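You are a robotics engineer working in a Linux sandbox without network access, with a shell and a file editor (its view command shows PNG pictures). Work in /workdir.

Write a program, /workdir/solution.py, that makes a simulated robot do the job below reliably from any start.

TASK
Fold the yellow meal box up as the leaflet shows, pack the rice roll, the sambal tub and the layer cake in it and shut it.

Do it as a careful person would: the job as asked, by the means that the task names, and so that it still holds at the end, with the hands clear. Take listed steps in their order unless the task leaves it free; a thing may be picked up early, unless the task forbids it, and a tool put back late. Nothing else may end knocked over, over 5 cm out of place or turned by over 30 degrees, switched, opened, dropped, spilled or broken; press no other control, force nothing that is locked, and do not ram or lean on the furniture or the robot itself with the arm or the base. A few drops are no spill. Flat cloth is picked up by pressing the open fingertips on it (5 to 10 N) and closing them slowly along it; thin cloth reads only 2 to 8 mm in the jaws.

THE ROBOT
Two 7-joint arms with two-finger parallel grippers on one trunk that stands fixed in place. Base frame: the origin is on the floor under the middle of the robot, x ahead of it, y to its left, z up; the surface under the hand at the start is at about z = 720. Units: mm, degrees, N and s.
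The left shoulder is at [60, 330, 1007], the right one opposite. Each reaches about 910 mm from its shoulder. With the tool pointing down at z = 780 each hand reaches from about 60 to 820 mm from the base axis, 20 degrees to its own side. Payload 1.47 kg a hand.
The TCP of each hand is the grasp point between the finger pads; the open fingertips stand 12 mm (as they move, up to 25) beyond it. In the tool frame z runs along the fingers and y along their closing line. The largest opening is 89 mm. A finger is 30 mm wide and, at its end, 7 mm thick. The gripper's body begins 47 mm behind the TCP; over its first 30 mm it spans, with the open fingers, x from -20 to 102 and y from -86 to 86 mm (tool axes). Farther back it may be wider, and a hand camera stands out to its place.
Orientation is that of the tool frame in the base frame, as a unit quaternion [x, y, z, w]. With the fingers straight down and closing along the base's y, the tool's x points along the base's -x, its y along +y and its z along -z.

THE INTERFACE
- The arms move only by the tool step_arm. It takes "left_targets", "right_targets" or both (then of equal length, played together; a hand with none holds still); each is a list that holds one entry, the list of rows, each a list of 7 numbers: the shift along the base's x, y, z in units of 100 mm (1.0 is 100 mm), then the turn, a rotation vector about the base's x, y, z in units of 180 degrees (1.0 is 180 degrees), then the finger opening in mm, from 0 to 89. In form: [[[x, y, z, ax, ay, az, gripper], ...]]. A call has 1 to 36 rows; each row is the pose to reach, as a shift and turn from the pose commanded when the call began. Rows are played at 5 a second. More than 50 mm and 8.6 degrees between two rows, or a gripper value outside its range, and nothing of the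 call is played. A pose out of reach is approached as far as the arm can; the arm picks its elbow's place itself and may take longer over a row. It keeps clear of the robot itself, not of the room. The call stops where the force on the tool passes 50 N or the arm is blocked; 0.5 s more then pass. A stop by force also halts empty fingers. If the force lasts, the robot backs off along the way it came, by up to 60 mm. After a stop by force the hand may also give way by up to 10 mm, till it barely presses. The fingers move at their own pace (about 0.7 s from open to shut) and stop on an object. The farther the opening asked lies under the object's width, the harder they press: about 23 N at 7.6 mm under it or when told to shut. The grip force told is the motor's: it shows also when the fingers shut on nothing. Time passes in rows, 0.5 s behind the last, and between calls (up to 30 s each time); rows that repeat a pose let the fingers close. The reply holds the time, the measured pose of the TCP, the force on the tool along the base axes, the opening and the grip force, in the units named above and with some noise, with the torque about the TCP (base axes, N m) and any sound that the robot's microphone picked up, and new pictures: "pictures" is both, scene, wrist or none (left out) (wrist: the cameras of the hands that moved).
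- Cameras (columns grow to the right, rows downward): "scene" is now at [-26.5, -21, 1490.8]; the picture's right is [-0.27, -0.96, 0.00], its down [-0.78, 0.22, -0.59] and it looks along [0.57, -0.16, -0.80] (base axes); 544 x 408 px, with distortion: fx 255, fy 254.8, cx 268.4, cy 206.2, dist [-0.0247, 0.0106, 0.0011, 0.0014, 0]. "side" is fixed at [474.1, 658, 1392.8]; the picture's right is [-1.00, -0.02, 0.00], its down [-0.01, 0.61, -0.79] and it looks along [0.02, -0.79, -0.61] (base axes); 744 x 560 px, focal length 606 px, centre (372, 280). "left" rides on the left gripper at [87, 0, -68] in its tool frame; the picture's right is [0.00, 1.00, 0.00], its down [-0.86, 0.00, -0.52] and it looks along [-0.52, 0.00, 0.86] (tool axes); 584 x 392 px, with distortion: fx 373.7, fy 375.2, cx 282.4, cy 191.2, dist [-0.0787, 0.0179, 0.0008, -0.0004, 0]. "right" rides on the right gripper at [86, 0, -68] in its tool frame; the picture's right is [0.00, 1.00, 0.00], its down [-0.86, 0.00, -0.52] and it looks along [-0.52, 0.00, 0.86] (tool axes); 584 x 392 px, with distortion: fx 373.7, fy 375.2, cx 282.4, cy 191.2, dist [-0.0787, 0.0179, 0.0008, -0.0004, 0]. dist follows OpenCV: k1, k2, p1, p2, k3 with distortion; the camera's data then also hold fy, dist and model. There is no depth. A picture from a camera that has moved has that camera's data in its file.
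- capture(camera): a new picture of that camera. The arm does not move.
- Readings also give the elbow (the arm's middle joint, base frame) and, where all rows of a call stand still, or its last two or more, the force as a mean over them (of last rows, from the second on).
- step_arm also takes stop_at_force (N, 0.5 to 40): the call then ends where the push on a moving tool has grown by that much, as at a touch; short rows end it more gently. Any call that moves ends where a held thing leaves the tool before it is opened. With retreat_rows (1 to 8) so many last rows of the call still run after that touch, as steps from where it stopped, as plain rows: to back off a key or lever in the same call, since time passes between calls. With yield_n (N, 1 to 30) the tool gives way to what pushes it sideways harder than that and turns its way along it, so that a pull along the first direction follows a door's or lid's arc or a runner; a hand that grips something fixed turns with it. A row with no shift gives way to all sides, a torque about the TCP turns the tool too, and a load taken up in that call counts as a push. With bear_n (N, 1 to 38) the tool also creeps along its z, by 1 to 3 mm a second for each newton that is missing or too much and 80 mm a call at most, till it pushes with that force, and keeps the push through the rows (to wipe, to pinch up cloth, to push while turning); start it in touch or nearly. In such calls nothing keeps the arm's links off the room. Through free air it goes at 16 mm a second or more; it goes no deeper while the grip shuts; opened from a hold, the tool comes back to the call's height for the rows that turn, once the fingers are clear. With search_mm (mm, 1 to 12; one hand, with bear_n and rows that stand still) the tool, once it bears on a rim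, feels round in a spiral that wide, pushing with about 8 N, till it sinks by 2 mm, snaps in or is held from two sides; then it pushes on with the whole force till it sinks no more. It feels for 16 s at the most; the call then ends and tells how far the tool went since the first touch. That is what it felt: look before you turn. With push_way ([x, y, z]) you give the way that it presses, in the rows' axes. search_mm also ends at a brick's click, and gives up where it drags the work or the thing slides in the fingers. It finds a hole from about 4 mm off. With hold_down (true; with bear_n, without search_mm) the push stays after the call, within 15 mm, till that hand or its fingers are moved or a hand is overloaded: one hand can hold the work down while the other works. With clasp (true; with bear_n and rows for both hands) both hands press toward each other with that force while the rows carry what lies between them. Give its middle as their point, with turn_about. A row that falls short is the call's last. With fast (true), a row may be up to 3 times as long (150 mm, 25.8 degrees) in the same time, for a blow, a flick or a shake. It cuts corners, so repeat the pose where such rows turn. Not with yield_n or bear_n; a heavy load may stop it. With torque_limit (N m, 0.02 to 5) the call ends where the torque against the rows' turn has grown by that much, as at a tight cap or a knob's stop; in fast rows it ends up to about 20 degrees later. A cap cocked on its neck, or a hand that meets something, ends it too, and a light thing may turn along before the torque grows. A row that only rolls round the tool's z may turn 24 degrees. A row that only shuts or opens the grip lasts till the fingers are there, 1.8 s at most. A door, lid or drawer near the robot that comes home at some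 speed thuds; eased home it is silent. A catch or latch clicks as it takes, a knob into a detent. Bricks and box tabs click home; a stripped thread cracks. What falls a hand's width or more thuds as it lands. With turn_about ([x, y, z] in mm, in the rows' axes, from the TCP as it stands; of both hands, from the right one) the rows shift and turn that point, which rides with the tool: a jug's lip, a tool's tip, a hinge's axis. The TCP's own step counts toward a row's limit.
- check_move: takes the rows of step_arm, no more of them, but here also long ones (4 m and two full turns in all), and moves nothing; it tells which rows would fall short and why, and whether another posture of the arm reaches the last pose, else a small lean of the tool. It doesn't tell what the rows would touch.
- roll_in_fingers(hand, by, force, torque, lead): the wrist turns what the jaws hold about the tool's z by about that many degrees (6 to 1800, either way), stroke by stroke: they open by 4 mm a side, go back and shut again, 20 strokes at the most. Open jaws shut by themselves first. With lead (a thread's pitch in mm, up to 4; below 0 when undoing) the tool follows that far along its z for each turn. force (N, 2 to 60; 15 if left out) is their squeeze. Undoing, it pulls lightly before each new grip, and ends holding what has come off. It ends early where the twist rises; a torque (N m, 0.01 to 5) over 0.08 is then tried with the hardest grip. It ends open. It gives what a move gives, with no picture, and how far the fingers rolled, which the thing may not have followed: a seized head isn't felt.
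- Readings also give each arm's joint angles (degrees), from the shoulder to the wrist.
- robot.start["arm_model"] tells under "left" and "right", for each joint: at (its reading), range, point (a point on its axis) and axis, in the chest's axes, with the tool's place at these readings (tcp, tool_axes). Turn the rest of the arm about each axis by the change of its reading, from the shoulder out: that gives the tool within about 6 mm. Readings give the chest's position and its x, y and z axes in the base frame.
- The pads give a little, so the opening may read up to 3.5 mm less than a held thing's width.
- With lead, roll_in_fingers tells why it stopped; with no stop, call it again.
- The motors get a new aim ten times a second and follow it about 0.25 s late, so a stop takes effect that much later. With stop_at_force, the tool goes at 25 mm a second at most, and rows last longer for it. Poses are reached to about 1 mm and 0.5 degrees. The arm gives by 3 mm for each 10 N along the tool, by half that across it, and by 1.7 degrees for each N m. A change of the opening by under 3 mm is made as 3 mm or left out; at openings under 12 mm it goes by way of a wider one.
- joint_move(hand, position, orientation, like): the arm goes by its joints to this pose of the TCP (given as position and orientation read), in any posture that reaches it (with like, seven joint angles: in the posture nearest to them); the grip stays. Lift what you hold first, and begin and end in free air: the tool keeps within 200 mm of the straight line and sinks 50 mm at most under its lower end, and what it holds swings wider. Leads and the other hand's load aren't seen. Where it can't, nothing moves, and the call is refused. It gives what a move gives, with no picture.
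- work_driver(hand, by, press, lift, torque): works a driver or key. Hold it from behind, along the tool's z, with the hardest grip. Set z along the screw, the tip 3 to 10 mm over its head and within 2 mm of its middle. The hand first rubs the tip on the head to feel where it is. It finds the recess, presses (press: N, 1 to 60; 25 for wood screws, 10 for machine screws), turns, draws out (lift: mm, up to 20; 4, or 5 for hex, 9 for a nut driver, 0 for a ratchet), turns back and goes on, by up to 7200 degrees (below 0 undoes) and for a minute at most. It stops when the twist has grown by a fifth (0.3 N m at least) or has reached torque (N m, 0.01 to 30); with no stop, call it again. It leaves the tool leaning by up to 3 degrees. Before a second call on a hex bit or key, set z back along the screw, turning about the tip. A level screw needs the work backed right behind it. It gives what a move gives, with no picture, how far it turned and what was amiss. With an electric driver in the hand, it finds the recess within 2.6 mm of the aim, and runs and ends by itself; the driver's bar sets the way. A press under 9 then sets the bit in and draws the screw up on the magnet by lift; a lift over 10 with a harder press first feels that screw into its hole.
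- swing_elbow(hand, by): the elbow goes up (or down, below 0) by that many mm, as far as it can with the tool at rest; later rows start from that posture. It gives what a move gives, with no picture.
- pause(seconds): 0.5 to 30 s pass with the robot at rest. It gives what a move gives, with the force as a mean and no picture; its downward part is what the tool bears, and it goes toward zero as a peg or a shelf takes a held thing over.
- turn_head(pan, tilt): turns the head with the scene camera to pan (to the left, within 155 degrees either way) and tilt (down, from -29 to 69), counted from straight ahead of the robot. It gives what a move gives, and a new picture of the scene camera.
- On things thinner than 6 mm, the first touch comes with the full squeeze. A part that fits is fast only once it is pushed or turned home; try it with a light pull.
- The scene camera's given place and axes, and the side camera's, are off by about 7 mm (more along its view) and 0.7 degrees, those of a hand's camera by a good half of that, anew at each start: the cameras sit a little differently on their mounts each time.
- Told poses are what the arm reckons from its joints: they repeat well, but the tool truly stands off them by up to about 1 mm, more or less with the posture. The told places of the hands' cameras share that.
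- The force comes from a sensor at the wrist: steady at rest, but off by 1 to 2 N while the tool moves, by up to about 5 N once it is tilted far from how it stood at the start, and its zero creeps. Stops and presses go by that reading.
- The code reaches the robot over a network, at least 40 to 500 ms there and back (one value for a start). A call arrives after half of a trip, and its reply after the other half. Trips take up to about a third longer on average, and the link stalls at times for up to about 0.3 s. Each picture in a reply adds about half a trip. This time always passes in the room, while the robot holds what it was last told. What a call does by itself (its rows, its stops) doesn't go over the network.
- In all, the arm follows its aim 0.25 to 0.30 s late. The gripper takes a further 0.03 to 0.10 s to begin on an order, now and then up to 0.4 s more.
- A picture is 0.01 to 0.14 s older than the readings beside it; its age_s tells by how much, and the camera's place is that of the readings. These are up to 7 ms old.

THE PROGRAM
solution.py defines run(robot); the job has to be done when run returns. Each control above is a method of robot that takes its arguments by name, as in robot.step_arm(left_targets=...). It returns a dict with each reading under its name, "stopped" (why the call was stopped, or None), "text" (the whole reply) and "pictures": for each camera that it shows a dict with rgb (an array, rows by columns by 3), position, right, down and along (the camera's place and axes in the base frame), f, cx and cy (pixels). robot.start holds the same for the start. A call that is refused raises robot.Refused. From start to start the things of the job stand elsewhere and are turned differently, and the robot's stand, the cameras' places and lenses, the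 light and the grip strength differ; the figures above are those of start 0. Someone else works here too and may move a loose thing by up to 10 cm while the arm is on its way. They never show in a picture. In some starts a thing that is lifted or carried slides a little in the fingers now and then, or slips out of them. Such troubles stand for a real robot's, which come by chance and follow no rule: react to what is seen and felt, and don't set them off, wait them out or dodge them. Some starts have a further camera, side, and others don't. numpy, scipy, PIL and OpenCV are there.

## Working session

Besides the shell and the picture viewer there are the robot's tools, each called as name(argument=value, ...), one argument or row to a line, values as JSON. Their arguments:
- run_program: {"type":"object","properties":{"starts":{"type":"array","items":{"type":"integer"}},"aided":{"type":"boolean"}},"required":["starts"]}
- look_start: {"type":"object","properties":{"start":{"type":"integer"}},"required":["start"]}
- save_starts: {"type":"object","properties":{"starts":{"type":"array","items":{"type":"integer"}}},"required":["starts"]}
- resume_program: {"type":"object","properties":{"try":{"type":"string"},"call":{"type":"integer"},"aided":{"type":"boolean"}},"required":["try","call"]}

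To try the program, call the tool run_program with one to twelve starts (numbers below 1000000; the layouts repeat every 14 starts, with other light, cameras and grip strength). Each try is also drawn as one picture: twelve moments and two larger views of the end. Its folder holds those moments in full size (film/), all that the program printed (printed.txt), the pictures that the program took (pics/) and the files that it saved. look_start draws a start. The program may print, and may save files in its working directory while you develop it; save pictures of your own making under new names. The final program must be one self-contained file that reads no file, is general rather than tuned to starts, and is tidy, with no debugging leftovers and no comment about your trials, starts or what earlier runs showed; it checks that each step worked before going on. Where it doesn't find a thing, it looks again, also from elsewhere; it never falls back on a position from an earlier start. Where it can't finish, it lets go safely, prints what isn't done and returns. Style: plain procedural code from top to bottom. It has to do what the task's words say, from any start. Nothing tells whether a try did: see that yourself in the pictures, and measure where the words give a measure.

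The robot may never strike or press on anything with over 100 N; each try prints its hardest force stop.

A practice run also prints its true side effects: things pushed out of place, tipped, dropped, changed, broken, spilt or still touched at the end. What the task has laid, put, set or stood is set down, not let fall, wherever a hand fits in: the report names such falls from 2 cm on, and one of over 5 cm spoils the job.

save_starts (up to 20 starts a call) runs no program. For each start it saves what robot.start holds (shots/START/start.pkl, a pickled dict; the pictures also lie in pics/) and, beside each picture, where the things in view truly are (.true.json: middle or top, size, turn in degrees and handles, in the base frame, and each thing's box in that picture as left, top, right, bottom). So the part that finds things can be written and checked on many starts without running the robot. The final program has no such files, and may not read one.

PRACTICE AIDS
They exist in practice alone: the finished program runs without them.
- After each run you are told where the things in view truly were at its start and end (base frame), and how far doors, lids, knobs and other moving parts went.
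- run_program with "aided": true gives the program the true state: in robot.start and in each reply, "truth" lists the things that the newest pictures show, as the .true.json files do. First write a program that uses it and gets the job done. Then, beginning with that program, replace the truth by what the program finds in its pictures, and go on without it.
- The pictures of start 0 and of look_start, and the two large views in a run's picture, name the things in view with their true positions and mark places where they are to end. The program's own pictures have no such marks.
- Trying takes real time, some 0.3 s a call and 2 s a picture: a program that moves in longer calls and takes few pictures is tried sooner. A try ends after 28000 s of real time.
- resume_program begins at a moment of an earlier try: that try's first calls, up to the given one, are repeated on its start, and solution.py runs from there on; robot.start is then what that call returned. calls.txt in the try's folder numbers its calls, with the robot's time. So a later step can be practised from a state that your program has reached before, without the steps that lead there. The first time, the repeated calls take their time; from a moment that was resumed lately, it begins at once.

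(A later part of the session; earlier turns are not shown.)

```bash
cd /workdir; cat src/b1_box.py src/b2_look.py
```

```text
# ---------------------------------------------------------------- the box as a model

def blank_panels():
    """The convex panels of the flat blank, parents first: parent, way out from the crease, and outline."""
    def mirrored(*half):
        return [*half, *((-x, y) for x, y in half[::-1])]

    shapes = {
        'base': (None, (0, 1), mirrored((91.5, -76.5), (91.5, 76.5))),
        'front wall': ('base', (0, -1), mirrored((92.3, -76.5), (92.3, -134.6))),
        'wall top': ('front wall', (0, -1), mirrored((88.8, -134.6), (88.8, -141.5))),
        'inner wall': ('wall top', (0, -1), mirrored((88.8, -141.5), (86, -196.8))),
        'back wall': ('base', (0, 1), mirrored((92.3, 76.5), (92.3, 135))),
        'lid': ('back wall', (0, 1), mirrored((87.5, 135), (87.5, 277.7))),
        'lid flap': ('lid', (0, 1), mirrored((82.5, 277.7), (70.7, 328))),
    }
    wing = vec((87.5, 141), (103.5, 147.2), (116, 160.1), (126.8, 176.2), (137, 196.5), (137, 252.2), (87.5, 271.8))
    ear = vec((95.3, 0), (95.3, 59.2), (137.5, 59.2), (147.5, 39.5), (147.5, 0))
    for side, x in (('left', -1), ('right', 1)):
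        shapes[f'{side} lid wing'] = 'lid', (x, 0), wing * (x, 1)
        shapes[f'{side} side'] = 'base', (x, 0), vec((91.5, -73.3), (149.5, -73.3), (149.5, 75), (91.5, 75)) * (x, 1)
        for end, y, crease in (('front', -1, -73.3), ('back', 1, 75)):
            shapes[f'{side} {end} ear'] = f'{side} side', (0, y), ear * (x, y) + (0, crease)
    panels = {}
    for name, (parent, outward, outline) in shapes.items():
        outline, outward = np.array(outline, float), vec(*outward)
        reach = outline @ outward
        middle = outline[reach == reach.max()].mean(0)
        normals = (np.roll(outline, -1, 0) - outline)[:, ::-1] * (1, -1)
        normals *= np.sign(normals[0] @ (outline[0] - outline.mean(0))) / np.linalg.norm(normals, axis=1)[:, None]
        panels[name] = dict(parent=parent, outward=vec(*outward, 0), length=np.ptp(reach), outline=outline,
                            hinge=vec(*(middle - outward * np.ptp(reach)), CARD / 2),
                            normals=normals, limits=(normals * outline).sum(1))
    return panels


def within(panel, points):
    return (points @ panel['normals'].T <= panel['limits']).all(-1)


def rim_points():
    """Points all round each panel: its number, the place, the way out, and whether the card is cut there."""
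    rim = []
    for number, panel in enumerate(PANELS.values()):
        for start, end, normal in zip(panel['outline'], np.roll(panel['outline'], -1, 0), panel['normals']):
            count = max(1, int(np.linalg.norm(end - start) / 4))
            for point in start + np.outer(np.arange(0.5, count) / count, end - start):
                cut = not any(within(other, point + normal) for other in PANELS.values())
                on_tab = point[1] < -196 and 30 < abs(point[0]) < 70
                if not on_tab:
                    rim.append((number, (*point, CARD / 2), (*normal, 0), cut))
    return dict(zip(('panel', 'point', 'outward', 'cut'), map(np.array, zip(*rim))))


PANELS = blank_panels()
RIM = rim_points()
PLACE = {'x': 10, 'y': 10, 'yaw': 4}
MOUNT = {(camera, axis): 0.0 for camera in (*HANDS, 'scene') for axis in range(6)}
MOUNT_PLAY = {(hand, axis): 4 if axis < 3 else 0.4 for hand in HANDS for axis in range(6)}


def belief():
    """What is known of the box and of how the cameras sit, as one set of numbers to be fitted."""
    return {'x': BOX['origin'][0], 'y': BOX['origin'][1], 'yaw': BOX['yaw'], **BOX['angles'], **MOUNT}


def panel_frames(guess):
    """Rotations and shifts that take each panel from the flat blank to the base frame."""
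    frames = {None: (turn(UP, guess['yaw']), vec(guess['x'], guess['y'], BOX['origin'][2]))}
    for name, panel in PANELS.items():
        rotation, shift = frames[panel['parent']]
        folded = rotation @ turn((panel['outward'][1], -panel['outward'][0], 0), guess[name])
        frames[name] = folded, shift + (rotation - folded) @ panel['hinge']
    return [np.array([frames[name][part] for name in PANELS]) for part in (0, 1)]


def panel_outlines(guess):
    return [np.c_[panel['outline'], np.full(len(panel['outline']), CARD / 2)] @ rotation.T + shift
            for panel, rotation, shift in zip(PANELS.values(), *panel_frames(guess))]


# ---------------------------------------------------------------- seeing

def square(size):
    return np.ones((size, size), np.uint8)


def view_of(camera, picture):
    """A picture freed of distortion, with how yellow it is and where black fingers hide things."""
    lens = np.array([[picture['f'], 0, picture['cx']], [0, picture.get('fy', picture['f']), picture['cy']], [0, 0, 1]])
    rgb = cv2.undistort(np.asarray(picture['rgb'], np.float32), lens, vec(*picture.get('dist', (0, 0, 0, 0))))
    rgb = cv2.GaussianBlur(rgb, (0, 0), 0.6)
    warm, blue = rgb[..., :2].min(-1), rgb[..., 2]
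    yellow = warm - blue > 0.3 * (warm + blue) + 8
    black = cv2.morphologyEx(np.uint8(~yellow & (rgb.max(-1) < 62)), cv2.MORPH_OPEN, square(9))
    return dict(camera=camera, lens=lens, rgb=rgb, position=vec(*picture['position']),
                axes=np.array([picture[name] for name in ('right', 'down', 'along')], float),
                yellowness=warm - blue, yellow=yellow, black=black > 0)


def take(camera):
    return view_of(camera, STATE['robot'].capture(camera=camera)['pictures'][camera])


def eye_of(view, guess):
    """The camera's place, and the matrix that takes directions to pixels."""
    mount = vec(*(guess[view['camera'], axis] for axis in range(6)))
    return view['position'] + mount[:3] @ view['axes'], view['lens'] @ turn(mount[3:], 1) @ view['axes']


def project(eye, points):
    seen = (points - eye[0]) @ eye[1].T
    return seen[..., :2] / np.maximum(seen[..., 2:], 20)


def rays(eye, pixels):
    return np.c_[pixels, np.ones(len(pixels))] @ np.linalg.inv(eye[1]).T


def on_level(view, pixels, height):
    eye = eye_of(view, MOUNT)
    ways = rays(eye, pixels)
    return eye[0] + ways * (BOX['origin'][2] + height - eye[0][2]) / ways[:, 2:]


def sample(image, pixels):
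    pixels = np.float32(pixels)
    return cv2.remap(np.float32(image), pixels[..., 0], pixels[..., 1], cv2.INTER_LINEAR, None, cv2.BORDER_REPLICATE)


def covered(eye, polygons, shape, scale):
    """The pixels that convex polygons cover in a picture made smaller by a scale."""
    mask = np.zeros(shape, np.uint8)
    for polygon in polygons:
        cv2.fillConvexPoly(mask, np.int32(((project(eye, polygon) + 0.5) / scale - 0.5) * 8), 1, shift=3)
    return mask > 0


def climb(merit, guess, steps, halvings):
    """Change the numbers named in steps as long as the merit grows, by ever smaller steps."""
    best = merit(guess)
    for share in 0.5 ** np.arange(halvings):
        for _ in range(12):
            trials = [{**guess, key: guess[key] + sign * step * share} for key, step in steps.items() for sign in (-1, 1)]
            merits = list(map(merit, trials))
            if max(merits) <= best:
                break
            best, guess = max(merits), trials[np.argmax(merits)]
    return guess


def area_merit(views, scale):
    """A function that tells how well a guess covers the yellow in the pictures, and nothing else."""
    weights = [cv2.resize(np.where(view['yellow'], 1.0, -0.6 * ~view['black']), None, fx=1 / scale, fy=1 / scale,
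                          interpolation=cv2.INTER_AREA) for view in views]

    def merit(guess):
        outlines = panel_outlines(guess)
        return sum(weight[covered(eye_of(view, guess), outlines, weight.shape, scale)].sum()
                   for view, weight in zip(views, weights)) * scale ** 2

    return merit


def rim_places(eye, frames):
    """The rim points on the faces that the camera sees, and the panels' normals there."""
    rotations, shifts = (part[RIM['panel']] for part in frames)
    points, normals = np.einsum('nij,nj->ni', rotations, RIM['point']) + shifts, rotations[:, :, 2]
    return points + normals * np.sign(((eye[0] - points) * normals).sum(1))[:, None] * CARD / 2, normals


def panel_depths(eye, frames, pixels):
    """For each panel, how far from the camera the pixels' rays meet it."""
    depths = []
    for panel, rotation, shift in zip(PANELS.values(), *frames):
        start, ways = (eye[0] - shift) @ rotation, rays(eye, pixels) @ rotation
        depth = (CARD * (start[2] > CARD / 2) - start[2]) / (ways[:, 2] + 1e-12)
        depths.append(np.where((depth > 0) & within(panel, start[:2] + ways[:, :2] * depth[:, None]), depth, np.inf))
    return np.array(depths)


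def find_edges(view, guess, reach, left_out=()):
    """Where the yellow ends near the rim points that should show as edges.

    Gives the points' numbers, their pixels, their way out in the picture, how many pixels farther out
    the edge lies, and whether there is one.
    """
    eye, frames = eye_of(view, guess), panel_frames(guess)
    points, normals = rim_places(eye, frames)
    outward = np.einsum('nij,nj->ni', frames[0][RIM['panel']], RIM['outward'])
    pixels = project(eye, points)
    ways = (project(eye, points + np.cross(normals, outward)) - pixels)[:, ::-1] * (1, -1)
    ways *= np.sign(((project(eye, points + outward) - pixels) * ways).sum(1))[:, None]
    ways /= np.linalg.norm(ways, axis=1)[:, None] + 1e-9
    sight = (eye[0] - points) / np.linalg.norm(eye[0] - points, axis=1)[:, None]
    inner, outer = (panel_depths(eye, frames, pixels + ways * by) for by in (-3, 4))
    own = inner[RIM['panel'], np.arange(len(points))]
    # An edge shows against the room, or against other panels where its dark cut faces the camera.
    shows = np.isinf(outer.min(0)) | RIM['cut'] & ((sight * outward).sum(1) > 0.4)
    shows &= abs((sight * normals).sum(1)) > 0.22
    shows &= np.isfinite(own) & (own <= inner.min(0)) & (outer.min(0) > own - 6)
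    shows &= ((pixels > 6) & (pixels < vec(*view['yellow'].shape[::-1]) - 7)).all(1)
    shows &= sample(view['black'], (pixels - ways * 4)[:, None])[:, 0] == 0
    shows &= ~np.isin(RIM['panel'], [list(PANELS).index(name) for name in left_out])
    numbers, offsets = np.flatnonzero(shows), np.arange(-reach - 1.5, reach + 1.6, 0.5)
    profile, yellow = (sample(view[image], pixels[:, None] + ways[:, None] * offsets[:, None])[shows]
                       for image in ('yellowness', 'yellow'))
    drop, each = profile[:, :-4] - profile[:, 4:], np.arange(len(numbers))
    at = np.argmax(drop[:, 1:-1] * (1 - 0.5 * (offsets[3:-3] / reach) ** 2), 1) + 1
    before, peak, after = (drop[each, at + by] for by in (-1, 0, 1))
    fine = np.clip((before - after) / np.minimum(before + after - 2 * peak, -1e-6) / 4, -0.5, 0.5)
    found = (peak > 0.22 * profile[each, at] + 4) & (profile[each, at] > 25)
    found |= yellow[each, at - 1] - yellow[each, at + 5] > 0.5
    return numbers, pixels[shows], ways[shows], offsets[at + 2] + fine, found


def edge_count(views, guess, slack, left_out=()):
    """How many rim points have an edge where the guess puts them, and how many should."""
    edges = [find_edges(view, guess, slack + 2, left_out) for view in views]
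    met = [found & (abs(off) < slack) for *_, off, found in edges]
    return sum(map(np.sum, met)), sum(map(len, met))


def fit_edges(views, guess, spreads, left_out=()):
    """Change the numbers named in spreads, by about so much at most, till the rim lies on the edges."""
    def misses(trial):
        frames = panel_frames(trial)
        eyes = [eye_of(view, trial) for view in views]
        return np.concatenate([(((project(eye, rim_places(eye, frames)[0][numbers]) - pixels) * ways).sum(1) - off)[found]
                               for eye, (numbers, pixels, ways, off, found) in zip(eyes, edges)])

    first, prior = guess, 2 / vec(*spreads.values()) ** 2
    for reach in (12, 8, 5, 3, 3):
        edges = [find_edges(view, guess, reach, left_out) for view in views]
        miss = misses(guess)
        slopes = np.array([(misses({**guess, key: guess[key] + 0.01}) - miss) / 0.01 for key in spreads])
        drift, step = vec(*(guess[key] - first[key] for key in spreads)), np.zeros(len(spreads))
        for _ in range(6):
            weighted = slopes / (1 + ((miss + step @ slopes) * 4 / reach) ** 2)
            step = -np.linalg.solve(weighted @ slopes.T + np.diag(prior), weighted @ miss + prior * drift)
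        guess = {**guess, **{key: guess[key] + change for key, change in zip(spreads, step)}}
    return guess


def believe(guess):
    """Keep a fitted guess; tells how far the box is from where it was thought to be."""
    shift = np.hypot(guess['x'] - BOX['origin'][0], guess['y'] - BOX['origin'][1])
    shift += 2 * abs((guess['yaw'] - BOX['yaw'] + 180) % 360 - 180)
    BOX.update(origin=vec(guess['x'], guess['y'], BOX['origin'][2]), yaw=(guess['yaw'] + 180) % 360 - 180,
               angles={name: guess[name] for name in PANELS})
    return shift


def blobs(mask, least):
    """The pixels of each connected patch of a mask, largest first."""
    _, labels, stats, _ = cv2.connectedComponentsWithStats(np.uint8(mask))
    return [np.argwhere(labels == label)[:, ::-1] for label in np.argsort(-stats[:, 4])
            if label and stats[label, 4] >= least]


def box_from_afar(view):
    """The box's rough place in a picture that shows most of it, or None."""
    for pixels in blobs(view['yellow'], 800)[:2]:
        merit, middle = area_merit([view], 2), on_level(view, pixels, CARD).mean(0)
        guesses = []
        for yaw in range(-180, 180, 15):
            guess = {**belief(), 'x': 0, 'y': 0, 'yaw': yaw}
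            x, y, _ = middle - np.concatenate(panel_outlines(guess)).mean(0)
            guesses.append({**guess, 'x': x, 'y': y})
        best = max((climb(merit, guess, {'x': 24, 'y': 24, 'yaw': 8}, 4) for guess in sorted(guesses, key=merit)[-8:]),
                   key=merit)
        cover = covered(eye_of(view, best), panel_outlines(best), view['yellow'].shape, 1)
        if cover[pixels[:, 1], pixels[:, 0]].mean() > 0.88 and view['yellow'][cover].mean() > 0.6:
            return best
    return None


def find_box():
    """Find the box with the head camera; if it does not show, take the hands aside and turn the head."""
    guess = box_from_afar(take('scene'))
    for pan, tilt in ((0, 55), (-25, 50), (25, 50)):
        if guess is None:
            lift_hands()
            travel(height=250, left=(vec(420, 400, 1000), down(270), 89), right=(vec(420, -330, 1000), down(90), 89))
            note(STATE['robot'].turn_head(pan=pan, tilt=tilt))
            guess = box_from_afar(take('scene'))
    if guess is None:
        raise Trouble('the box is nowhere to be seen')
    believe(guess)


def fit_box(views, guess, moved):
    """Fit the box's place, sweep each moved panel through its range, then fit all of that together."""
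    area = area_merit(views, 4)
    unsure = [name for name in PANELS if {name, PANELS[name]['parent']} & set(moved)]
    spreads = PLACE if STATE['calibrated'] else {**PLACE, **MOUNT_PLAY}
    guess = fit_edges(views, guess, spreads, unsure)
    for index, name in enumerate(moved):
        def merit(trial):
            met, due = edge_count(views, trial, 2.5, list(moved)[index + 1:])
            return met - 0.4 * (due - met) + area(trial) / 150 - abs(trial[name] - moved[name]) / 20

        guess = max(({**guess, name: angle} for angle in np.arange(-72.0, 170, 3)), key=merit)
    return fit_edges(views, guess, {**spreads, **dict.fromkeys(moved, 3)})


def locate(views, moved):
    """The box as the pictures show it: near where it was, or else wherever the yellow has gone."""
    def support(trial):
        met, due = edge_count(views, trial, 3)
        return met / max(due, 50)

    guess = {**belief(), **moved}
    best = fit_box(views, guess, moved)
    if support(best) < 0.85:
        area = area_merit(views, 4)
        starts = [{**guess, 'x': guess['x'] + x, 'y': guess['y'] + y, 'yaw': guess['yaw'] + yaw}
                  for x in (-70, 0, 70) for y in (-70, 0, 70) for yaw in (-20, 0, 20)]
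        rough = max((climb(area, start, {'x': 24, 'y': 24, 'yaw': 8}, 5) for start in sorted(starts, key=area)[-5:]),
                    key=area)
        best = max(best, fit_box(views, rough, moved), key=support)
    if support(best) < 0.5:
        raise Trouble('the box does not look as it should')
    return best


def look(*hands, moved=None):
    """See the box from the hands. moved names panels that were folded, with the angles to be expected."""
    return believe(locate([take(hand) for hand in hands], moved or {}))
```

```bash
cd /workdir; cat src/b3_food.py; cat src/d_aid.py; cat dev/x3.py dev/x0.py dev/ff.py
```

```text
def solid(*layers):
    """The corners of a solid that is given as rectangles: half length, half width, height."""
    return vec(*((x * length, y * width, z) for length, width, z in layers for x in (-1, 1) for y in (-1, 1)))


# For each food: its width and how far the jaws close under that, how high over its foot the fingertips
# take it, its place in the box, and the shape of the part that has its colour.
FOODS = {
    'rice roll': dict(length=90, width=39, squeeze=5, height=4, place=(-32, 0),
                      shape=solid((35, 12, 1), (35, 19.5, 8), (45, 10, 8), (45, 10, 21), (35, 19.5, 21), (35, 11, 29))),
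    'sambal tub': dict(length=47, width=47, squeeze=4, height=12, place=(33, 38),
                       shape=vec(*((19.7 * cos(angle), 19.7 * sin(angle), 28) for angle in range(0, 360, 15)))),
    'layer cake': dict(length=60, width=36, squeeze=5, height=6, place=(33, -24),
                       shape=solid((30, 18, 25), (30, 18, 28))),
}
SEEN = {}            # where each food was last seen: the middle of its foot, and its yaw


def food_patches(view):
    """For each food, the patches of pixels that have its colour: green leaf, red lid, pink icing."""
    def opened(mask, size):
        return cv2.morphologyEx(np.uint8(mask), cv2.MORPH_OPEN, square(size))

    red, green, blue = view['rgb'].transpose(2, 0, 1)
    tone = (blue - green) / np.maximum(red - green, 1)
    ruddy = (red > 1.4 * green + 12) & (tone > -0.3)
    leaf = (green > 1.02 * red) & (1.8 * green > red + blue + 3) & (cv2.dilate(np.uint8(ruddy), square(7)) == 0)
    return {'rice roll': blobs(cv2.morphologyEx(opened(leaf, 3), cv2.MORPH_CLOSE, square(13)), 200),
            'sambal tub': [pixels for pixels in blobs(opened(ruddy, 3), 200)
                           if np.median(tone[pixels[:, 1], pixels[:, 0]]) < 0.05],
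            'layer cake': blobs(opened(ruddy & (tone > 0.04), 7), 200)}


def fit_food(view, pixels, shape):
    """Lay a shape over a patch of pixels; gives how well they match, its place and its yaw."""
    def merit(guess):
        points = shape @ turn(UP, guess['yaw']).T + (guess['x'], guess['y'], foot)
        outline = cv2.convexHull(np.float32(project(eye, points)))
        common = cv2.intersectConvexConvex(outline, patch)[0]
        return common / (cv2.contourArea(outline) + cv2.contourArea(patch) - common)

    eye, foot = eye_of(view, MOUNT), BOX['origin'][2] + CARD
    patch = cv2.convexHull(np.float32(np.concatenate([pixels - 0.4, pixels + 0.4])))
    x, y, _ = on_level(view, patch[:, 0], CARD + shape[:, 2].mean()).mean(0)
    rough = max(({'x': x, 'y': y, 'yaw': yaw} for yaw in range(0, 180, 15)), key=merit)
    best = climb(merit, rough, {'x': 4, 'y': 4, 'yaw': 6}, 5)
    return merit(best), vec(best['x'], best['y'], foot), best['yaw']


def foods_in(view):
    """The foods that a picture shows on the table or in the box; they are also kept in SEEN."""
    found = {}
    for name, patches in food_patches(view).items():
        fits = [fit_food(view, pixels, FOODS[name]['shape']) for pixels in patches[:5]]
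        fits = [fit for fit in fits if fit[0] > 0.72 and 280 < fit[1][0] < 820 and abs(fit[1][1]) < 780]
        if fits:
            found[name] = max(fits, key=lambda fit: fit[0])[1:]
    SEEN.update(found)
    return found

# ---- development aid: tracing
import copy, pickle, sys, time
TRUTH={}; DATA=[]; CUR=['']; CALLS=[0]; MINF=[None]
AB={'left side':'Ls','right side':'Rs','left front ear':'Lfe','right front ear':'Rfe','left back ear':'Lbe','right back ear':'Rbe','front wall':'F','wall top':'T','inner wall':'I','back wall':'B','lid':'Lid','left lid wing':'Lw','right lid wing':'Rw','lid flap':'Fl'}
def upd(r):
    CALLS[0]+=1; t=r.get('truth') or []
    for x in (t['things'] if isinstance(t,dict) else t): TRUTH[x['name'].replace('yellow meal box','').strip() or 'box']=x
def tru():
    if 'box' not in TRUTH: return ''
    b=TRUTH['box']; d=box_axes().T@(vec(*b['centre'])-BOX['origin'])
    return ' '.join(f"{v}={TRUTH[k]['now']:.0f}" for k,v in AB.items() if k in TRUTH and abs(TRUTH[k]['now'])>.5)+f" box={np.round(d).astype(int).tolist()},{b['yaw']-BOX['yaw']:.1f},{b['tilt']}"
_note=note
def note(reply):
    _note(reply); upd(reply); f=sys._getframe(1); names=[]
    while f and f.f_code.co_name!='run':
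        if f.f_code.co_name not in ('play','go','go_both','traced','note'): names.append(f.f_code.co_name)
        f=f.f_back
    s=f"{CALLS[0]} {reply['time_s']:.0f}s {'<'.join(names[:2])}"
    for h in HANDS:
        p,R=measured(h); p=box_axes().T@(p+R[:,2]*finger_reach(reading(h,'grip_width'))-BOX['origin'])
        s+=f" {h[0]}{np.round(p).astype(int).tolist()}F{np.round(box_axes().T@reading(h,'ft_force')).astype(int).tolist()}g{reading(h,'grip_width'):.0f}/{reading(h,'grip_force'):.0f}".replace(', ',',')
    ex=' '.join(l for l in reply['text'].splitlines() if 'heard' in l or 'reach' in l)+' '+(reply['stopped'] or '')[:90]
    open('trace.txt','a').write(s+' '+tru()+' '+ex+'\n')
    open('q.txt','a').write(f"{CALLS[0]} "+' '.join(str(reply[h+k]) for h in HANDS for k in ('_joint angles','_elbow'))+'\n')
    return reply
def _wrap(what,fn):
    def traced(*a):
        CUR[0]=what; open('trace.txt','a').write('== '+what+'\n')
        try: return fn(*a)
        finally:
            open('log.txt','a').write(f"{CALLS[0]} {what[-18:]}: {tru()}\n"); pickle.dump((dict(AIM),copy.deepcopy(BOX),MOUNT,SEEN,{k:v for k,v in STATE.items() if k not in ('robot','reply')}),open(f'state{CALLS[0]}.pkl','wb'))
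    return traced
STEPS=tuple((s[0],_wrap(s[0],s[1]),*s[2:]) for s in STEPS)
def take(camera):
    r=STATE['robot'].capture(camera=camera); upd(r); p=dict(r['pictures'][camera]); p['camera']=camera; DATA.append(0)
    pickle.dump(dict(pic=p,truth=copy.deepcopy(TRUTH),box=copy.deepcopy(BOX),mount=dict(MOUNT),step=CUR[0],tool=measured(camera) if camera in HANDS else None,n=CALLS[0]),open(f'v{len(DATA):03d}.pkl','wb'))
    return view_of(camera,p)
_locate=locate
def locate(views,moved):
    t=time.process_time(); s=f"v{len(DATA)} {CUR[0][-14:]}"
    try:
        g=_locate(views,moved); met,due=edge_count(views,g,3); s+=f" sup{100*met//max(due,1)}/{due} sh{np.hypot(g['x']-BOX['origin'][0],g['y']-BOX['origin'][1]):.0f}"
        if 'box' in TRUTH:
            b=TRUTH['box']; d=turn(UP,-b['yaw'])@vec(g['x']-b['centre'][0],g['y']-b['centre'][1],0); s+=f" e{d[0]:.1f},{d[1]:.1f},{g['yaw']-b['yaw']:.1f}"
        s+=''.join(f" {AB[n]}={g[n]:.0f}"+(f"({TRUTH[n]['now']:.0f})" if n in TRUTH else '') for n in moved); return g
    except Trouble: s+=' LOST'; raise
    finally: open('looks.txt','a').write(s+f" {time.process_time()-t:.1f}s\n")
_run=run
def run(robot):
    upd(robot.start); CALLS[0]=0; _run(robot)

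# dev: shove the box by ~9 cm before some steps, and drop each food once
RNG=[None]
def shove():
    global work_place, WORK_YAW
    a=RNG[0].uniform(0,360); d=vec(70*cos(a)+10,90*sin(a)*(0.5 if STATE['locked'] else 1),0); keep=copy.deepcopy(BOX); wp,wy=work_place,WORK_YAW
    work_place=lambda: wp()+d; WORK_YAW=wy+RNG[0].uniform(-12,12); print('shove',np.round(d),round(WORK_YAW-wy))
    try: (draw_box if STATE['locked'] else slide_blank)()
    except Trouble as e: print('shove trouble',e); let_go()
    work_place,WORK_YAW=wp,wy; BOX.update(origin=keep['origin'],yaw=keep['yaw'])
_travel=travel; DROPPED={}
def travel(height=115,**goals):
    name=STATE['carrying']
    if name and DROPPED.setdefault(name,RNG[0].integers(0,2))>=0:
        DROPPED[name]-=1
        if DROPPED[name]<0:
            level=BOX['origin'][2]+height; start,end=(raised(p,max(0,level-p[0][2])) for p in (AIM['right'],goals['right']))
            path=line(AIM['right'],start)+swing('right',start,end); k=RNG[0].integers(1,len(path)+1)
            path=path[:k]+[(p[0],p[1],p[2]+12) for p in (path+path[-1:]*2)[k:k+2]]
            play({'right':path}); print('drop',name,np.round((AIM['right'][0]-BOX['origin'])@box_axes())); raise Slipped('dev')
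    _travel(height,**goals)
def run(robot):
    upd(robot.start); CALLS[0]=0; begin(robot); RNG[0]=np.random.default_rng(int(abs(robot.start['left_position'][0])*10))
    at={RNG[0].choice([3,4,5,6]),RNG[0].choice([9,10,11]),RNG[0].choice([13,14,15])}
    for n,step in enumerate(STEPS):
        if n in at: print('before',step[0]); shove()
        if not attempt(*step): print('FAILED',step[0]); return
    print('done')

def restore(robot,path):
    upd(robot.start); CALLS[0]=0
    a,b,m,s,st=pickle.load(open('/workdir/runs/'+path,'rb')); AIM.update(a); BOX.update(b); MOUNT.update(m); SEEN.update(s); STATE.update(st,robot=robot,reply=robot.start); STATE.setdefault('locked',BOX['angles']['inner wall']>80)
def steps(a,b):
    for step in STEPS[a:b]:
        if not attempt(*step): print('FAILED',step[0]); return
exec(open('dev/vt.py').read())
for r in sys.argv[1].split(','):
  for i,v in enumerate(load(r)):
    if not v['step'].startswith('pack') or v['pic']['camera']!='right': continue
    name=v['step'][9:]; BOX.update(v['box']); MOUNT.update(v['mount']); f=foods_in(vw(v)); t=v['truth'].get(name)
    if name in f: 
        d=f[name][0][:2]-t['centre'][:2]; print(r[4:],i+1,name[:4],np.round(d,1),round((f[name][1]-t['yaw']+90)%180-90) if 'tub' not in name else '',end=' | ')
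    else: print(r[4:],i+1,name[:4],'-',end=' | ')
  print()
```

```bash
cd /workdir; sed -n 1,330p src/c_steps.py
```

```text
# ---------------------------------------------------------------- folding

WORK_YAW = -14


def work_place():
    """Where both hands reach all round the box: first round its base, then, farther right, round its lid."""
    return vec(503, min(45, STATE['first y'] + 235) - 105 * STATE['locked'], BOX['origin'][2])


def astray(slack=1.0):
    return np.linalg.norm(work_place() - BOX['origin']) > 10 * slack or abs(WORK_YAW - BOX['yaw']) > 2.5 * slack


def drag_spots():
    """Two places on the blank's middle line, as far apart as they can be while they stay well on the table."""
    def safe(along):
        places = (origin[:2] + along * vec(-sin(yaw), cos(yaw))
                  for origin, yaw in ((BOX['origin'], BOX['yaw']), (work_place(), WORK_YAW)))
        return all(410 < x < 690 and y < STATE['first y'] + 380 for x, y in places)

    return {'left': next(filter(safe, (300, 250, 215, 185, 150)), 105),
            'right': next(filter(safe, (-170, -105, -50)), -20)}


def slide_blank():
    """Slide the blank to its work place with two fingertips, which also tell the table's height."""
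    def tips(height):
        return {hand: tip_pose((0, spots[hand], height), down(yaw - BOX['yaw']))
                for hand, yaw in zip(HANDS, (255, 75))}

    def pressed():
        return {hand: pushing(hand, pose, (0, 0, -10)) for hand, pose in tips(CARD).items()}

    for _ in range(10):
        spots = drag_spots()
        take_places(**tips(HOVER + 40))
        if look('right', 'left') > 25:
            continue
        if STATE['touched'] and not astray():
            return
        if not STATE['touched']:
            go('right', tips(25)['right'])
            if not go('right', tips(-20)['right'], mm=5, stop_at_force=4):
                raise Trouble('the fingers feel no table under the blank')
            BOX['origin'][2] += tip_height('right') - CARD
        origin, yaw = BOX['origin'].copy(), BOX['yaw']
        shift, spin = work_place() - origin, (WORK_YAW - yaw + 180) % 360 - 180
        go_both(*([pose] for pose in tips(12).values()))
        go_both(*([pose] * 2 for pose in pressed().values()), mm=5)
        origin[2] += np.mean([tip_height(hand) for hand in HANDS]) - CARD
        STATE['touched'] = True
        paths = {hand: [] for hand in HANDS}
        # The fingertips creep a little on the card, so they go a little farther than it has to.
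        for share in np.linspace(0, 1.1, int(max(np.linalg.norm(shift) / 15, abs(spin) / 4)) + 3):
            BOX.update(origin=origin + shift * share, yaw=yaw + spin * share)
            for hand, pose in pressed().items():
                paths[hand].append(pose)
        play(paths, stop_at_force=25)
        BOX.update(origin=origin + shift, yaw=yaw + spin)
        go_both(*([raised(AIM[hand], 25)] for hand in HANDS))
    raise Trouble('the blank does not come to its place')


def draw_box():
    """Draw the box to its work place by its locked front wall."""
    def wall(opening):
        return tip_pose((0, -73, 38), down(180), opening)

    for _ in range(6):
        take_places(hover(0, 200, 270, 89, 210), hover(70, -55, 180))
        if look('right', 'left') > 25:
            continue
        if not astray():
            return
        go('right', *[raised(wall(36), 70)] * 4)
        if go('right', wall(36), mm=20, stop_at_force=5):
            raise Trouble('the fingers do not get round the front wall')
        go('right', wall(6))
        BOX.update(origin=work_place(), yaw=WORK_YAW)
        go('right', wall(6), wall(6), mm=15)
        go('right', wall(36))
    raise Trouble('the box does not come along')


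def keep_in_place():
    if astray(2.2):
        (draw_box if STATE['locked'] else slide_blank)()


def lay_out_blank():
    find_box()
    STATE.setdefault('first y', BOX['origin'][1])
    slide_blank()


def calibrate_cameras():
    """See the flat blank from several sides with each hand's camera, to learn how the cameras sit."""
    views = []
    keep_in_place()
    for left, right in (((0, 290, 270, 89, 170), (0, -150, 90, 89, 170)),
                        ((110, 230, 180, 89, 130), (-130, -90, 360, 89, 120)),
                        ((-130, 200, 0, 89, 190), (120, -70, 180, 89, 190))):
        take_places(hover(*left), hover(*right))
        views += [take(hand) for hand in HANDS]
    guess = locate(views, {})
    believe(guess)
    MOUNT.update({key: guess[key] for key in MOUNT})
    STATE['calibrated'] = True


def hold_box(hand, look_pose, point, yaw, force, lean=0, panels=()):
    """Hold the box down with the other hand, and see from the working hand how it and some panels stand."""
    other = HANDS[hand == 'left']
    for _ in range(5):
        keep_in_place()
        take_places(**{hand: hover(*look_pose), other: hover(point[0], point[1] - 320 * sin(lean), yaw, 0)})
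        if look(hand, moved={name: BOX['angles'][name] for name in panels}) > 25 or astray(2.2):
            continue
        press(other, (*point, CARD), yaw, force, lean)
        if look(hand) < 8:
            return
    raise Trouble('the box does not lie still')


def edge_pose(name, along, height, lean=0):
    """The narrow side of the fingers faces a panel's free edge, at a place measured from its hinge."""
    hinge, outward = PANELS[name]['hinge'], PANELS[name]['outward']
    rotation = turn(np.cross(UP, outward), lean) @ down(heading(-outward))
    return tip_pose((*(hinge + outward * along)[:2], height), rotation, x=NARROW)


def crack(hand, name, length, squeeze, angle, lift, seconds=0):
    """Press against the edge of a flat panel and carry it up by friction, so that it stays ajar."""
    outward, holder = PANELS[name]['outward'], STATE['holder'][0]

    def edge(along, height, force):
        return pushing(hand, edge_pose(name, along, height), force, NARROW)

    def raised_edge(by):
        radial, normal = outward * cos(by) + UP * sin(by), UP * cos(by) - outward * sin(by)
        return edge(length * cos(by) + 1.5 * sin(by), floor + length * sin(by) + 1.5 * (1 - cos(by)),
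                    normal * lift * min(1, by / 12) - radial * squeeze)

    travel(**{hand: edge_pose(name, length + 8, 8)})
    free = reading(hand, 'ft_force')
    go(hand, *[edge(length + 6, 0, -UP * 3)] * 2, edge(length + 1, 0, -UP * 3), mm=4)
    floor = max(0, tip_height(hand))
    forces = (2, squeeze / 2, squeeze, squeeze)
    play({hand: [edge(length, floor, -outward * force - UP * 2) for force in forces],
          holder: [holding(outward * force * 0.45) for force in forces]})
    play({hand: [raised_edge(by) for by in np.linspace(angle / 5, angle, 5)] + [raised_edge(angle)] * int(seconds * 5)})
    felt = (reading(hand, 'ft_force') - free) @ box_axes() @ outward
    top = length * sin(angle)
    play({hand: [raised_edge(angle * 0.7), edge_pose(name, length - 3, top * 0.4),
                 edge_pose(name, length + 6, top * 0.3), edge_pose(name, length + 8, 3)],
          holder: [holding(outward * force * 0.45) for force in (squeeze, squeeze / 2, 0, 0)]})
    if felt < squeeze / 5:
        raise Trouble(f'the {name} slid off the fingers')


def bend(hand, name, length, angle, radius, seconds):
    """Push a panel that stands ajar up and over to an angle, hold it there and let it spring back."""
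    outward = PANELS[name]['outward']

    def arc(by):
        pose = edge_pose(name, radius * cos(by) + 1.5 * sin(by), 1.5 + radius * sin(by) - 1.5 * cos(by),
                         np.clip((by - 90) / 2, 0, 15))
        return pushing(hand, pose, (UP * cos(by) - outward * sin(by)) * np.interp(by, (135, 150), (4, 9)), NARROW)

    way = [edge_pose(name, length + 8, 2), edge_pose(name, length + 1, 2)]
    for by, force, drop in ((10, 4, 10), (16, 7, 11), (23, 8, 11), (30, 8, 11), (40, 7, 12), (50, 5, 15),
                            (62, 4, 19), (75, 4, 21)):
        pose = edge_pose(name, length * cos(by) + 1.5 * sin(by), max(2, 1.5 + length * sin(by) - drop))
        way.append(pushing(hand, pose, UP - outward * force, NARROW))
    go(hand, *way, mm=6)
    go(hand, *map(arc, np.linspace(min(90, angle - 10), angle, 9)), mm=8)
    pause(seconds)
    clear = 15 if angle > 120 else 45
    go(hand, *map(arc, np.arange(angle, 89, -15)), edge_pose(name, clear, radius),
       edge_pose(name, clear + 10, radius + 30), mm=15)


def fold_up(name, hand, look_pose, holder, angle, seconds, least):
    """Crease a flat panel until it stands at the least angle by itself; holder is the other hand's spot, yaw and lean."""
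    length, ears = PANELS[name]['length'], [ear for ear in PANELS if PANELS[ear]['parent'] == name]
    for _ in range(4):
        hold_box(hand, look_pose, holder[:2], holder[2], 28, holder[3], [name, *ears])
        if BOX['angles'][name] < 6:
            crack(hand, name, length, 16, 30, 4)
        else:
            travel(**{hand: edge_pose(name, length + 8, 8)})
        bend(hand, name, length, angle, length * 0.79, seconds)
        travel(**{hand: hover(*look_pose)})
        look(hand, moved={name: least + 3, **dict.fromkeys(ears, -30)})
        if BOX['angles'][name] >= least:
            return
        angle = min(angle + np.clip((least + 2 - BOX['angles'][name]) / 0.6, 3, 8), 165)
    raise Trouble(f'the {name} springs back')


def fold_ear(hand, name, yaw, squeeze):
    """Push an ear round with the inner finger, then close the jaws over the ear and its side."""
    side, end = np.sign(PANELS[name]['hinge'][:2])

    def pad(inward, beyond, opening=50, height=22, lean=0):
        rotation = turn((0, side, 0), lean) @ down(yaw)
        return tip_pose((side * (91.5 - inward), end * (73.3 + beyond), height), rotation, opening,
                        y=-side * np.sign(rotation[0, 1]) * opening / 2)

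    # A push high up tips the side over and may jam the ear on the card below it,
    # so the fingertip leads where the arm has the reach for that.
    lean, start = 25 * (side < 0), pad(-56, 50, 24)
    travel(**{hand: start})
    if go(hand, *(pad(inward, 50, 24, lean=lean) for inward in (-20, 0)), pad(24, 45, 24, lean=lean),
          pad(37, 32, 36, lean=lean / 2), *[pad(42, 22)] * 2, pad(42, 0), pad(36, -14), pad(30, -20),
          mm=8, stop_at_force=12):
        go(hand, start, mm=15)
        raise Trouble(f'the {name} jams')
    for opening, beyond in ((33, -20), (squeeze, -25)):
        go(hand, *[pad(opening - 2, beyond, opening)] * 2)
    pause(5)
    # On the way out the outer finger sets the side upright again.
    go(hand, *[pad(43 + squeeze / 2, -25, 89)] * 4, *[pad(90.5, -25, 89, 40)] * 3, pad(83, -25, 89, 42), mm=8)
    go(hand, pad(83, -25, 89, 95), mm=20)


def fold_ears(end):
    hand, yaw, sign = ('right', 90, -1) if end == 'front' else ('left', 270, 1)
    look_pose, ears = (0, sign * 150, yaw), [f'right {end} ear', f'left {end} ear']
    hold = hand, look_pose, (0, -sign * 103), 360 - yaw, 15
    hold_box(*hold, panels=ears)
    for name in ears:
        for squeeze in (21, 17, 14):
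            if BOX['angles'][name] < 88:
                fold_ear(hand, name, yaw, squeeze)
                travel(**{hand: hover(*look_pose)})
                if look(hand, moved={name: 91}) > 12:
                    hold_box(*hold)
        if BOX['angles'][name] < 84:
            raise Trouble(f'the {name} springs back')


def lock_front():
    """Raise the front wall, roll the inner wall over the ears and work its tabs into their slots."""
    hand = 'right'

    def pad(y, height, lean, opening, behind=0):
        """The leading finger's pad, or its back, at a place; the other finger follows on the outside."""
        return tip_pose((0, y, height), down(180, lean), opening, y=-opening / 2 - behind)

    def pinch(y, height, lean, opening):
        go(hand, *[(*pad(y, height, lean, opening)[:2], 0)] * 3, mm=6)

    hold_box(hand, (0, -175, 90), (0, 70), 270, 20, lean=-6)
    if BOX['angles']['front wall'] < 6:
        crack(hand, 'front wall', 120, 8, 35, 2.3, seconds=2)
    travel(right=pad(-215, 10, 30, 0, FINGER))
    go(hand, pad(-195, 10, 30, 0, FINGER),
       *[pad(-76.5 - 103 * cos(by) - 1.5 * sin(by), 1.5 + 103 * sin(by), 30, 0, FINGER)
         for by in (8, 15, 22, 30, 40, 50, 60, 70, 80)], mm=12)
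    go(hand, *[pad(-92, 104, 25, 54, FINGER)] * 2, pad(-78, 106, 25, 54, FINGER), mm=12)
    go(hand, *[pad(-74 + 46 * sin(by), 63 + 44 * cos(by), 25 - by / 9, 54, FINGER) for by in range(15, 91, 15)], mm=8)
    pause(4)
    for opening, height, lean in ((54, 62, 18), (53, 51, 18), (49, 40, 16), (40, 27, 12), (32, 20, 6), (26, 16, 0)):
        go(hand, *[pad(-78.5 + opening * cos(lean), height, lean, opening)] * 3, mm=6)
    STATE['clicks'] = 0
    for opening, height, lean in ((23, 16, 0), (20, 17, 3), (18, 18, 6), (15, 19, 8), (10, 17, 0)):
        pinch(opening - 78.5, height, lean, opening)
    # Rocking the pinch lifts the tabs off the base and then pushes the wall's foot over the slots.
    for _ in range(4):
        for opening, height, lean in ((11, 17, -2), (11, 17, -4), (12, 17, -6), (13, 17, -8), (11, 16, -2), (10, 14, 0)):
            pinch(-68.5, height, lean, opening)
        if STATE['clicks'] >= 2:
            break
        for opening, height, lean in ((11, 18, 4), (12, 19, 8), (10, 17, 0)):
            pinch(opening - 78.5, height, lean, opening)
    go(hand, *[pad(-53, 20, 0, 40)] * 3, pad(-53, 100, 0, 40), mm=20)
    take_places(hover(0, 120, 270), hover(0, -120, 90))
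    walls = dict.fromkeys(('front wall', 'wall top', 'inner wall'), 90)
    look('left', 'right', moved=walls)
    if STATE['clicks'] < 2 or BOX['angles']['front wall'] < 80:
        raise Trouble('the tabs did not click into their slots')
    press(hand, (0, -73, 61), 90, 25)
    pause(5)
    BOX['angles'].update(walls)
    STATE['locked'] = True


def under_lid(angle, radius, offset, lean):
    """The back of the left fingertips on a circle round the back wall's crease."""
    point = (0, 76.5 + radius * cos(angle) - offset * sin(angle), 1.5 + radius * sin(angle) + offset * cos(angle))
    return tip_pose(point, down(180, -lean), y=FINGER)


def raise_back_wall():
    """Lift the lid under its flap until the back wall stands, and let it sink back to stand open."""
    hold_box('left', (125, 235, 180, 89, 170), (0, -25), 90, 20, panels=['back wall'])
    travel(height=200, left=under_lid(0, 260, 11, 38))
    go('left', under_lid(0, 211, 11, 38), mm=12)
    go('left', *[under_lid(by, 211, 11, 38) for by in range(3, 98, 4)], mm=15)
    pause(4)
    go('left', *[under_lid(by, 211, 11, 38) for by in range(85, 24, -10)], under_lid(12, 235, 0, 45),
       under_lid(12, 300, 0, 45), mm=20)
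    travel(height=220, left=hover(125, 190, 180, 89, 200))
    pause(8)
    look('left', moved={'back wall': 25, 'lid': 0})
    if BOX['angles']['back wall'] < 17:
        raise Trouble('the back wall falls flat again')


# ---------------------------------------------------------------- packing and shutting

def look_into_box():
    """See the box and what lies in it from above."""
    travel(height=HOVER + 20, right=hover(0, -15, 90, 89, 190))
    view = take('right')
    believe(locate([view], {}))
    return foods_in(view)


def find_food(name):
    """Look for a food beside the box, then in it, then from other sides."""
    level = BOX['origin'][2] + 290
    for pose in ((vec(540, -250, level), down(270), 89), None, hover(110, -130, 180, 89, 220),
                 (vec(600, -330, level), down(220), 89), (vec(450, -330, level), down(320), 89)):
        if pose:
            travel(height=200, right=pose)
        found = foods_in(take('right')) if pose else look_into_box()
```

```bash
cd /workdir; sed -n 331,900p src/c_steps.py
```

```text
        if name in found:
            return
    raise Trouble(f'the {name} is nowhere to be seen')


def room_for_fingers(name, yaw, opening):
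    """The least gap between the fingers, set round a food, and the box's walls or the other foods."""
    things = [rim_places((np.zeros(3),), panel_frames(belief()))[0]]
    for other, (place, turned) in SEEN.items():
        if other != name:
            grid = [(x * FOODS[other]['length'], y * FOODS[other]['width'], 25)
                    for x in np.linspace(-0.5, 0.5, 9) for y in (-0.5, 0, 0.5)]
            things.append(place + grid @ turn(UP, turned).T)
    x, y, z = ((np.concatenate(things) - SEEN[name][0]) @ turn(UP, yaw)).T
    return np.maximum(abs(x) - 15, abs(y) - opening / 2 - FINGER - 0.33 * z)[z > 10].min()


def grasp_of(name):
    """The pose that takes a food across its width, with room for the fingers and the camera off the wall."""
    food, (place, turned) = FOODS[name], SEEN[name]
    yaws = np.arange(60, 330, 15) if food['length'] == food['width'] else turned % 180 + vec(0, 180)

    def merit(choice):
        yaw, opening = choice
        camera_off_wall = place[1] > -330 or 135 <= yaw <= 315
        return min(room_for_fingers(name, yaw, opening), 10) + opening / 2 + 50 * camera_off_wall - abs(yaw - 100) / 100

    yaw, opening = max(((yaw, food['width'] + spare) for yaw in yaws for spare in (10, 16, 24) if yaw > 40), key=merit)
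    if room_for_fingers(name, yaw, opening) < -4:
        raise Trouble(f'the fingers have no room round the {name}')
    return place + UP * (food['height'] + 1 + finger_reach(food['width'] - food['squeeze'])), down(yaw), opening


def pick_up(name):
    """Come over a food, see it once more from near by, and close on it no harder than it needs."""
    food = FOODS[name]
    for back in (25, 25, 70, -10, 45):
        grasp, before = grasp_of(name), SEEN[name][0]
        travel(height=HOVER + 20, right=(grasp[0] + UP * 95 + grasp[1][:, 0] * (back - 25), *grasp[1:]))
        if name in foods_in(take('right')) and np.linalg.norm(SEEN[name][0] - before) < 12:
            break
    else:
        raise Trouble(f'the {name} does not show from near by')
    grasp = grasp_of(name)
    travel(right=raised(grasp, 60))
    go('right', raised(grasp, 35))
    if go('right', grasp, mm=10, stop_at_force=4) and AIM['right'][0][2] > grasp[0][2] + 12:
        raise Trouble(f'the fingers met something over the {name}')
    grip('right', food['width'] + 5)
    for tighter in (0, 3, 6, 9):
        grip('right', food['width'] - food['squeeze'] - tighter)
        pause(0.5)
        if reading('right', 'grip_force') > 1.6:
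            STATE['carrying'] = name
            return
    raise Trouble(f'the fingers missed the {name}')


def put_in(name):
    """Carry a food over the front wall and set it down on the base."""
    food, opening = FOODS[name], AIM['right'][2]
    x, y = food['place']
    height = food['height'] + 76 + finger_reach(opening)
    before_box = max(-190, ((AIM['right'][0] - BOX['origin']) @ box_axes())[1])
    go('right', raised(AIM['right'], 20), mm=5)
    travel(height=height, right=tip_pose((x, before_box, food['height'] + 76), down(90), opening))
    look('left', moved={'back wall': BOX['angles']['back wall']})
    goal = tip_pose((x, y, CARD + food['height'] + 0.5), down(90), opening)
    travel(height=height, right=raised(goal, 15))
    go('right', goal, mm=4)
    STATE['carrying'] = None
    grip('right', food['width'] + 8)
    go('right', raised(AIM['right'], 80), mm=15)


def lies_packed(name):
    x, y, _ = (SEEN[name][0] - BOX['origin']) @ box_axes()
    askew = 0 if name == 'sambal tub' else abs((SEEN[name][1] - BOX['yaw']) % 180 - 90)
    return np.hypot(x - FOODS[name]['place'][0], y - FOODS[name]['place'][1]) < 10 and askew < 15


def pack(name):
    """Bring a food to its place in the box, picking it up again wherever it gets to."""
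    lift_hands()
    travel(left=hover(0, 220, 270, 89, 230))
    find_food(name)
    for _ in range(5):
        pick_up(name)
        try:
            put_in(name)
        except Slipped:
            print(f'The {name} slipped out of the fingers.')
            STATE['carrying'] = None
            pause(1)
        else:
            if name in look_into_box() and lies_packed(name):
                return
        find_food(name)
    raise Trouble(f'the {name} does not stay in its place')


def shut_lid():
    """Swing the lid over with the left hand, tuck its flap in with the right and press it home."""
    def on_lid(angle, along, opening):
        point = (0, 76.5 - along * sin(angle) + 1.5 * cos(angle), 59.6 + along * cos(angle) + 1.5 * sin(angle))
        return tip_pose(point, down(180, -38), opening, y=opening / 2 + FINGER)

    def astride(lean, forward=0, downward=0):
        """One finger behind the back wall, the other on the lid."""
        return pushing('left', tip_pose((0, 78, 50), down(180, -lean), 89, y=-44.5), (0, -forward, -downward))

    def ahead(y, height, lean=0, force=0):
        return pushing('right', tip_pose((0, y, height), down(90, lean), x=NARROW), (0, force, 0), NARROW)

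    for _ in range(3):
        keep_in_place()
        take_places(hover(0, 280, 180, 0, 230), hover(0, -60, 90, 89, 170))
        if look('right') < 25 and not astray(2.2):
            break
    travel(height=220, left=under_lid(12, 300, 0, 55), right=ahead(-88, 30, 30))
    go_both([under_lid(14, 230, 0, 55), under_lid(16, 180, 0, 55)], [ahead(-78.5, 30, 30)], mm=20)
    go('left', *[under_lid(by, 180, 0, np.interp(by, (40, 80), (55, 38))) for by in range(20, 101, 5)], mm=15)
    for angle, along, opening in ((20, 110, 30), (30, 100, 60), (40, 92, 89), (48, 88, 89), (56, 85, 89)):
        go('left', on_lid(angle, along, opening), mm=8)
    go('left', astride(31), mm=5)
    go('right', ahead(-115, 40, 15), ahead(-118, 95), ahead(-100, 95))
    # The fingers sink along with the flap's edge, which would jam if it had to slide on them.
    for angle, force in ((115, 2), (123, 4), (133, 4), (143, 4), (153, 3), (163, 3), (169, 3)):
        edge_y, edge_z = -50.9 - 51 * sin(angle), 124.5 + 51 * cos(angle)
        go_both([astride(31, force)], [ahead(edge_y, max(66, edge_z - 12), force=force)], mm=3)
    for lean, y in ((28, -62), (25, -63), (22, -65)):
        go_both([astride(lean, 3, 3)], [ahead(y, 66, force=3)], mm=2)
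    go_both([astride(21, 2, 3)], [ahead(-90, 68), ahead(-115, 80, 10), ahead(-100, 30, 30), ahead(-78.5, 30, 30)])
    go('left', *[astride(lean, 2, 4) for lean in np.linspace(20, 6, 10)])
    pause(6)
    go_both([raised(astride(6), 25)], [ahead(-95, 35, 30)], mm=5)
    BOX['angles'].update({'back wall': 88, 'lid': 92, 'lid flap': 87})
    take_places(hover(0, 260, 270), hover(130, -20, 180))
    pause(3)
    look('right', moved={'lid': 92})
    if BOX['angles']['lid'] < 86:
        raise Trouble('the lid stands ajar')


STEPS = (
    ('lay out the blank', lay_out_blank),
    ('calibrate the cameras', calibrate_cameras),
    ('fold up the left side', fold_up, 'left side', 'left', (-140, 0, 0), (55, 0, 180, 0), 154, 7, 88),
    ('fold up the right side', fold_up, 'right side', 'right', (140, 0, 180), (-50, 0, 0, 0), 154, 7, 88),
    ('fold in the front ears', fold_ears, 'front'),
    ('fold in the back ears', fold_ears, 'back'),
    ('fold and lock the front wall', lock_front),
    ('draw the box over', draw_box),
    ('crease the left wing', fold_up, 'left lid wing', 'left', (-120, 224, 0), (35, 222, 180, 30), 158, 5, 90),
    ('crease the right wing', fold_up, 'right lid wing', 'left', (120, 224, 180), (-30, 222, 360, 30), 158, 5, 90),
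    ('crease the flap', fold_up, 'lid flap', 'left', (120, 265, 180), (0, 215, 360, 30), 92, 3, 42),
    ('raise the back wall', raise_back_wall),
    ('pack the rice roll', pack, 'rice roll'),
    ('pack the sambal tub', pack, 'sambal tub'),
    ('pack the layer cake', pack, 'layer cake'),
    ('shut the lid', shut_lid),
)


def let_go():
    """Set down what is carried, open the fingers on what they hold, and take both hands up."""
    try:
        if name := STATE['carrying']:
            STATE['carrying'] = None
            go('right', raised(AIM['right'], CARD + FOODS[name]['height'] - tip_height('right')), stop_at_force=2)
        if 2 < reading('right', 'grip_width') < 75:
            grip('right', reading('right', 'grip_width') + 10)
        lift_hands()
    except (Trouble, STATE['robot'].Refused) as why:
        print('The hands could not be taken clear:', why)


def attempt(what, step, *arguments):
    """Try a step up to three times, finding the box anew after a failure; tells whether it worked."""
    for again in range(3):
        try:
            if again:
                find_box()
            step(*arguments)
            return True
        except (Trouble, STATE['robot'].Refused) as why:
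            print(f'Trying to {what}: {why}')
            let_go()
    return False


def begin(robot):
    STATE.update(robot=robot, reply=robot.start, clicks=0, holder=None, carrying=None,
                 touched=False, calibrated=False, locked=False)
    BOX.update(origin=vec(520, 0, 720), yaw=0.0, angles=dict.fromkeys(PANELS, 0.0))
    for hand in HANDS:
        AIM[hand] = (*measured(hand), min(89.0, float(reading(hand, 'grip_width'))))
        keep_elbow_up(hand)


def run(robot):
    begin(robot)
    for number, step in enumerate(STEPS):
        if not attempt(*step):
            print('Not done:', ', '.join(what for what, *_ in STEPS[number:]))
            return
    print('The box is folded, packed and shut.')
```

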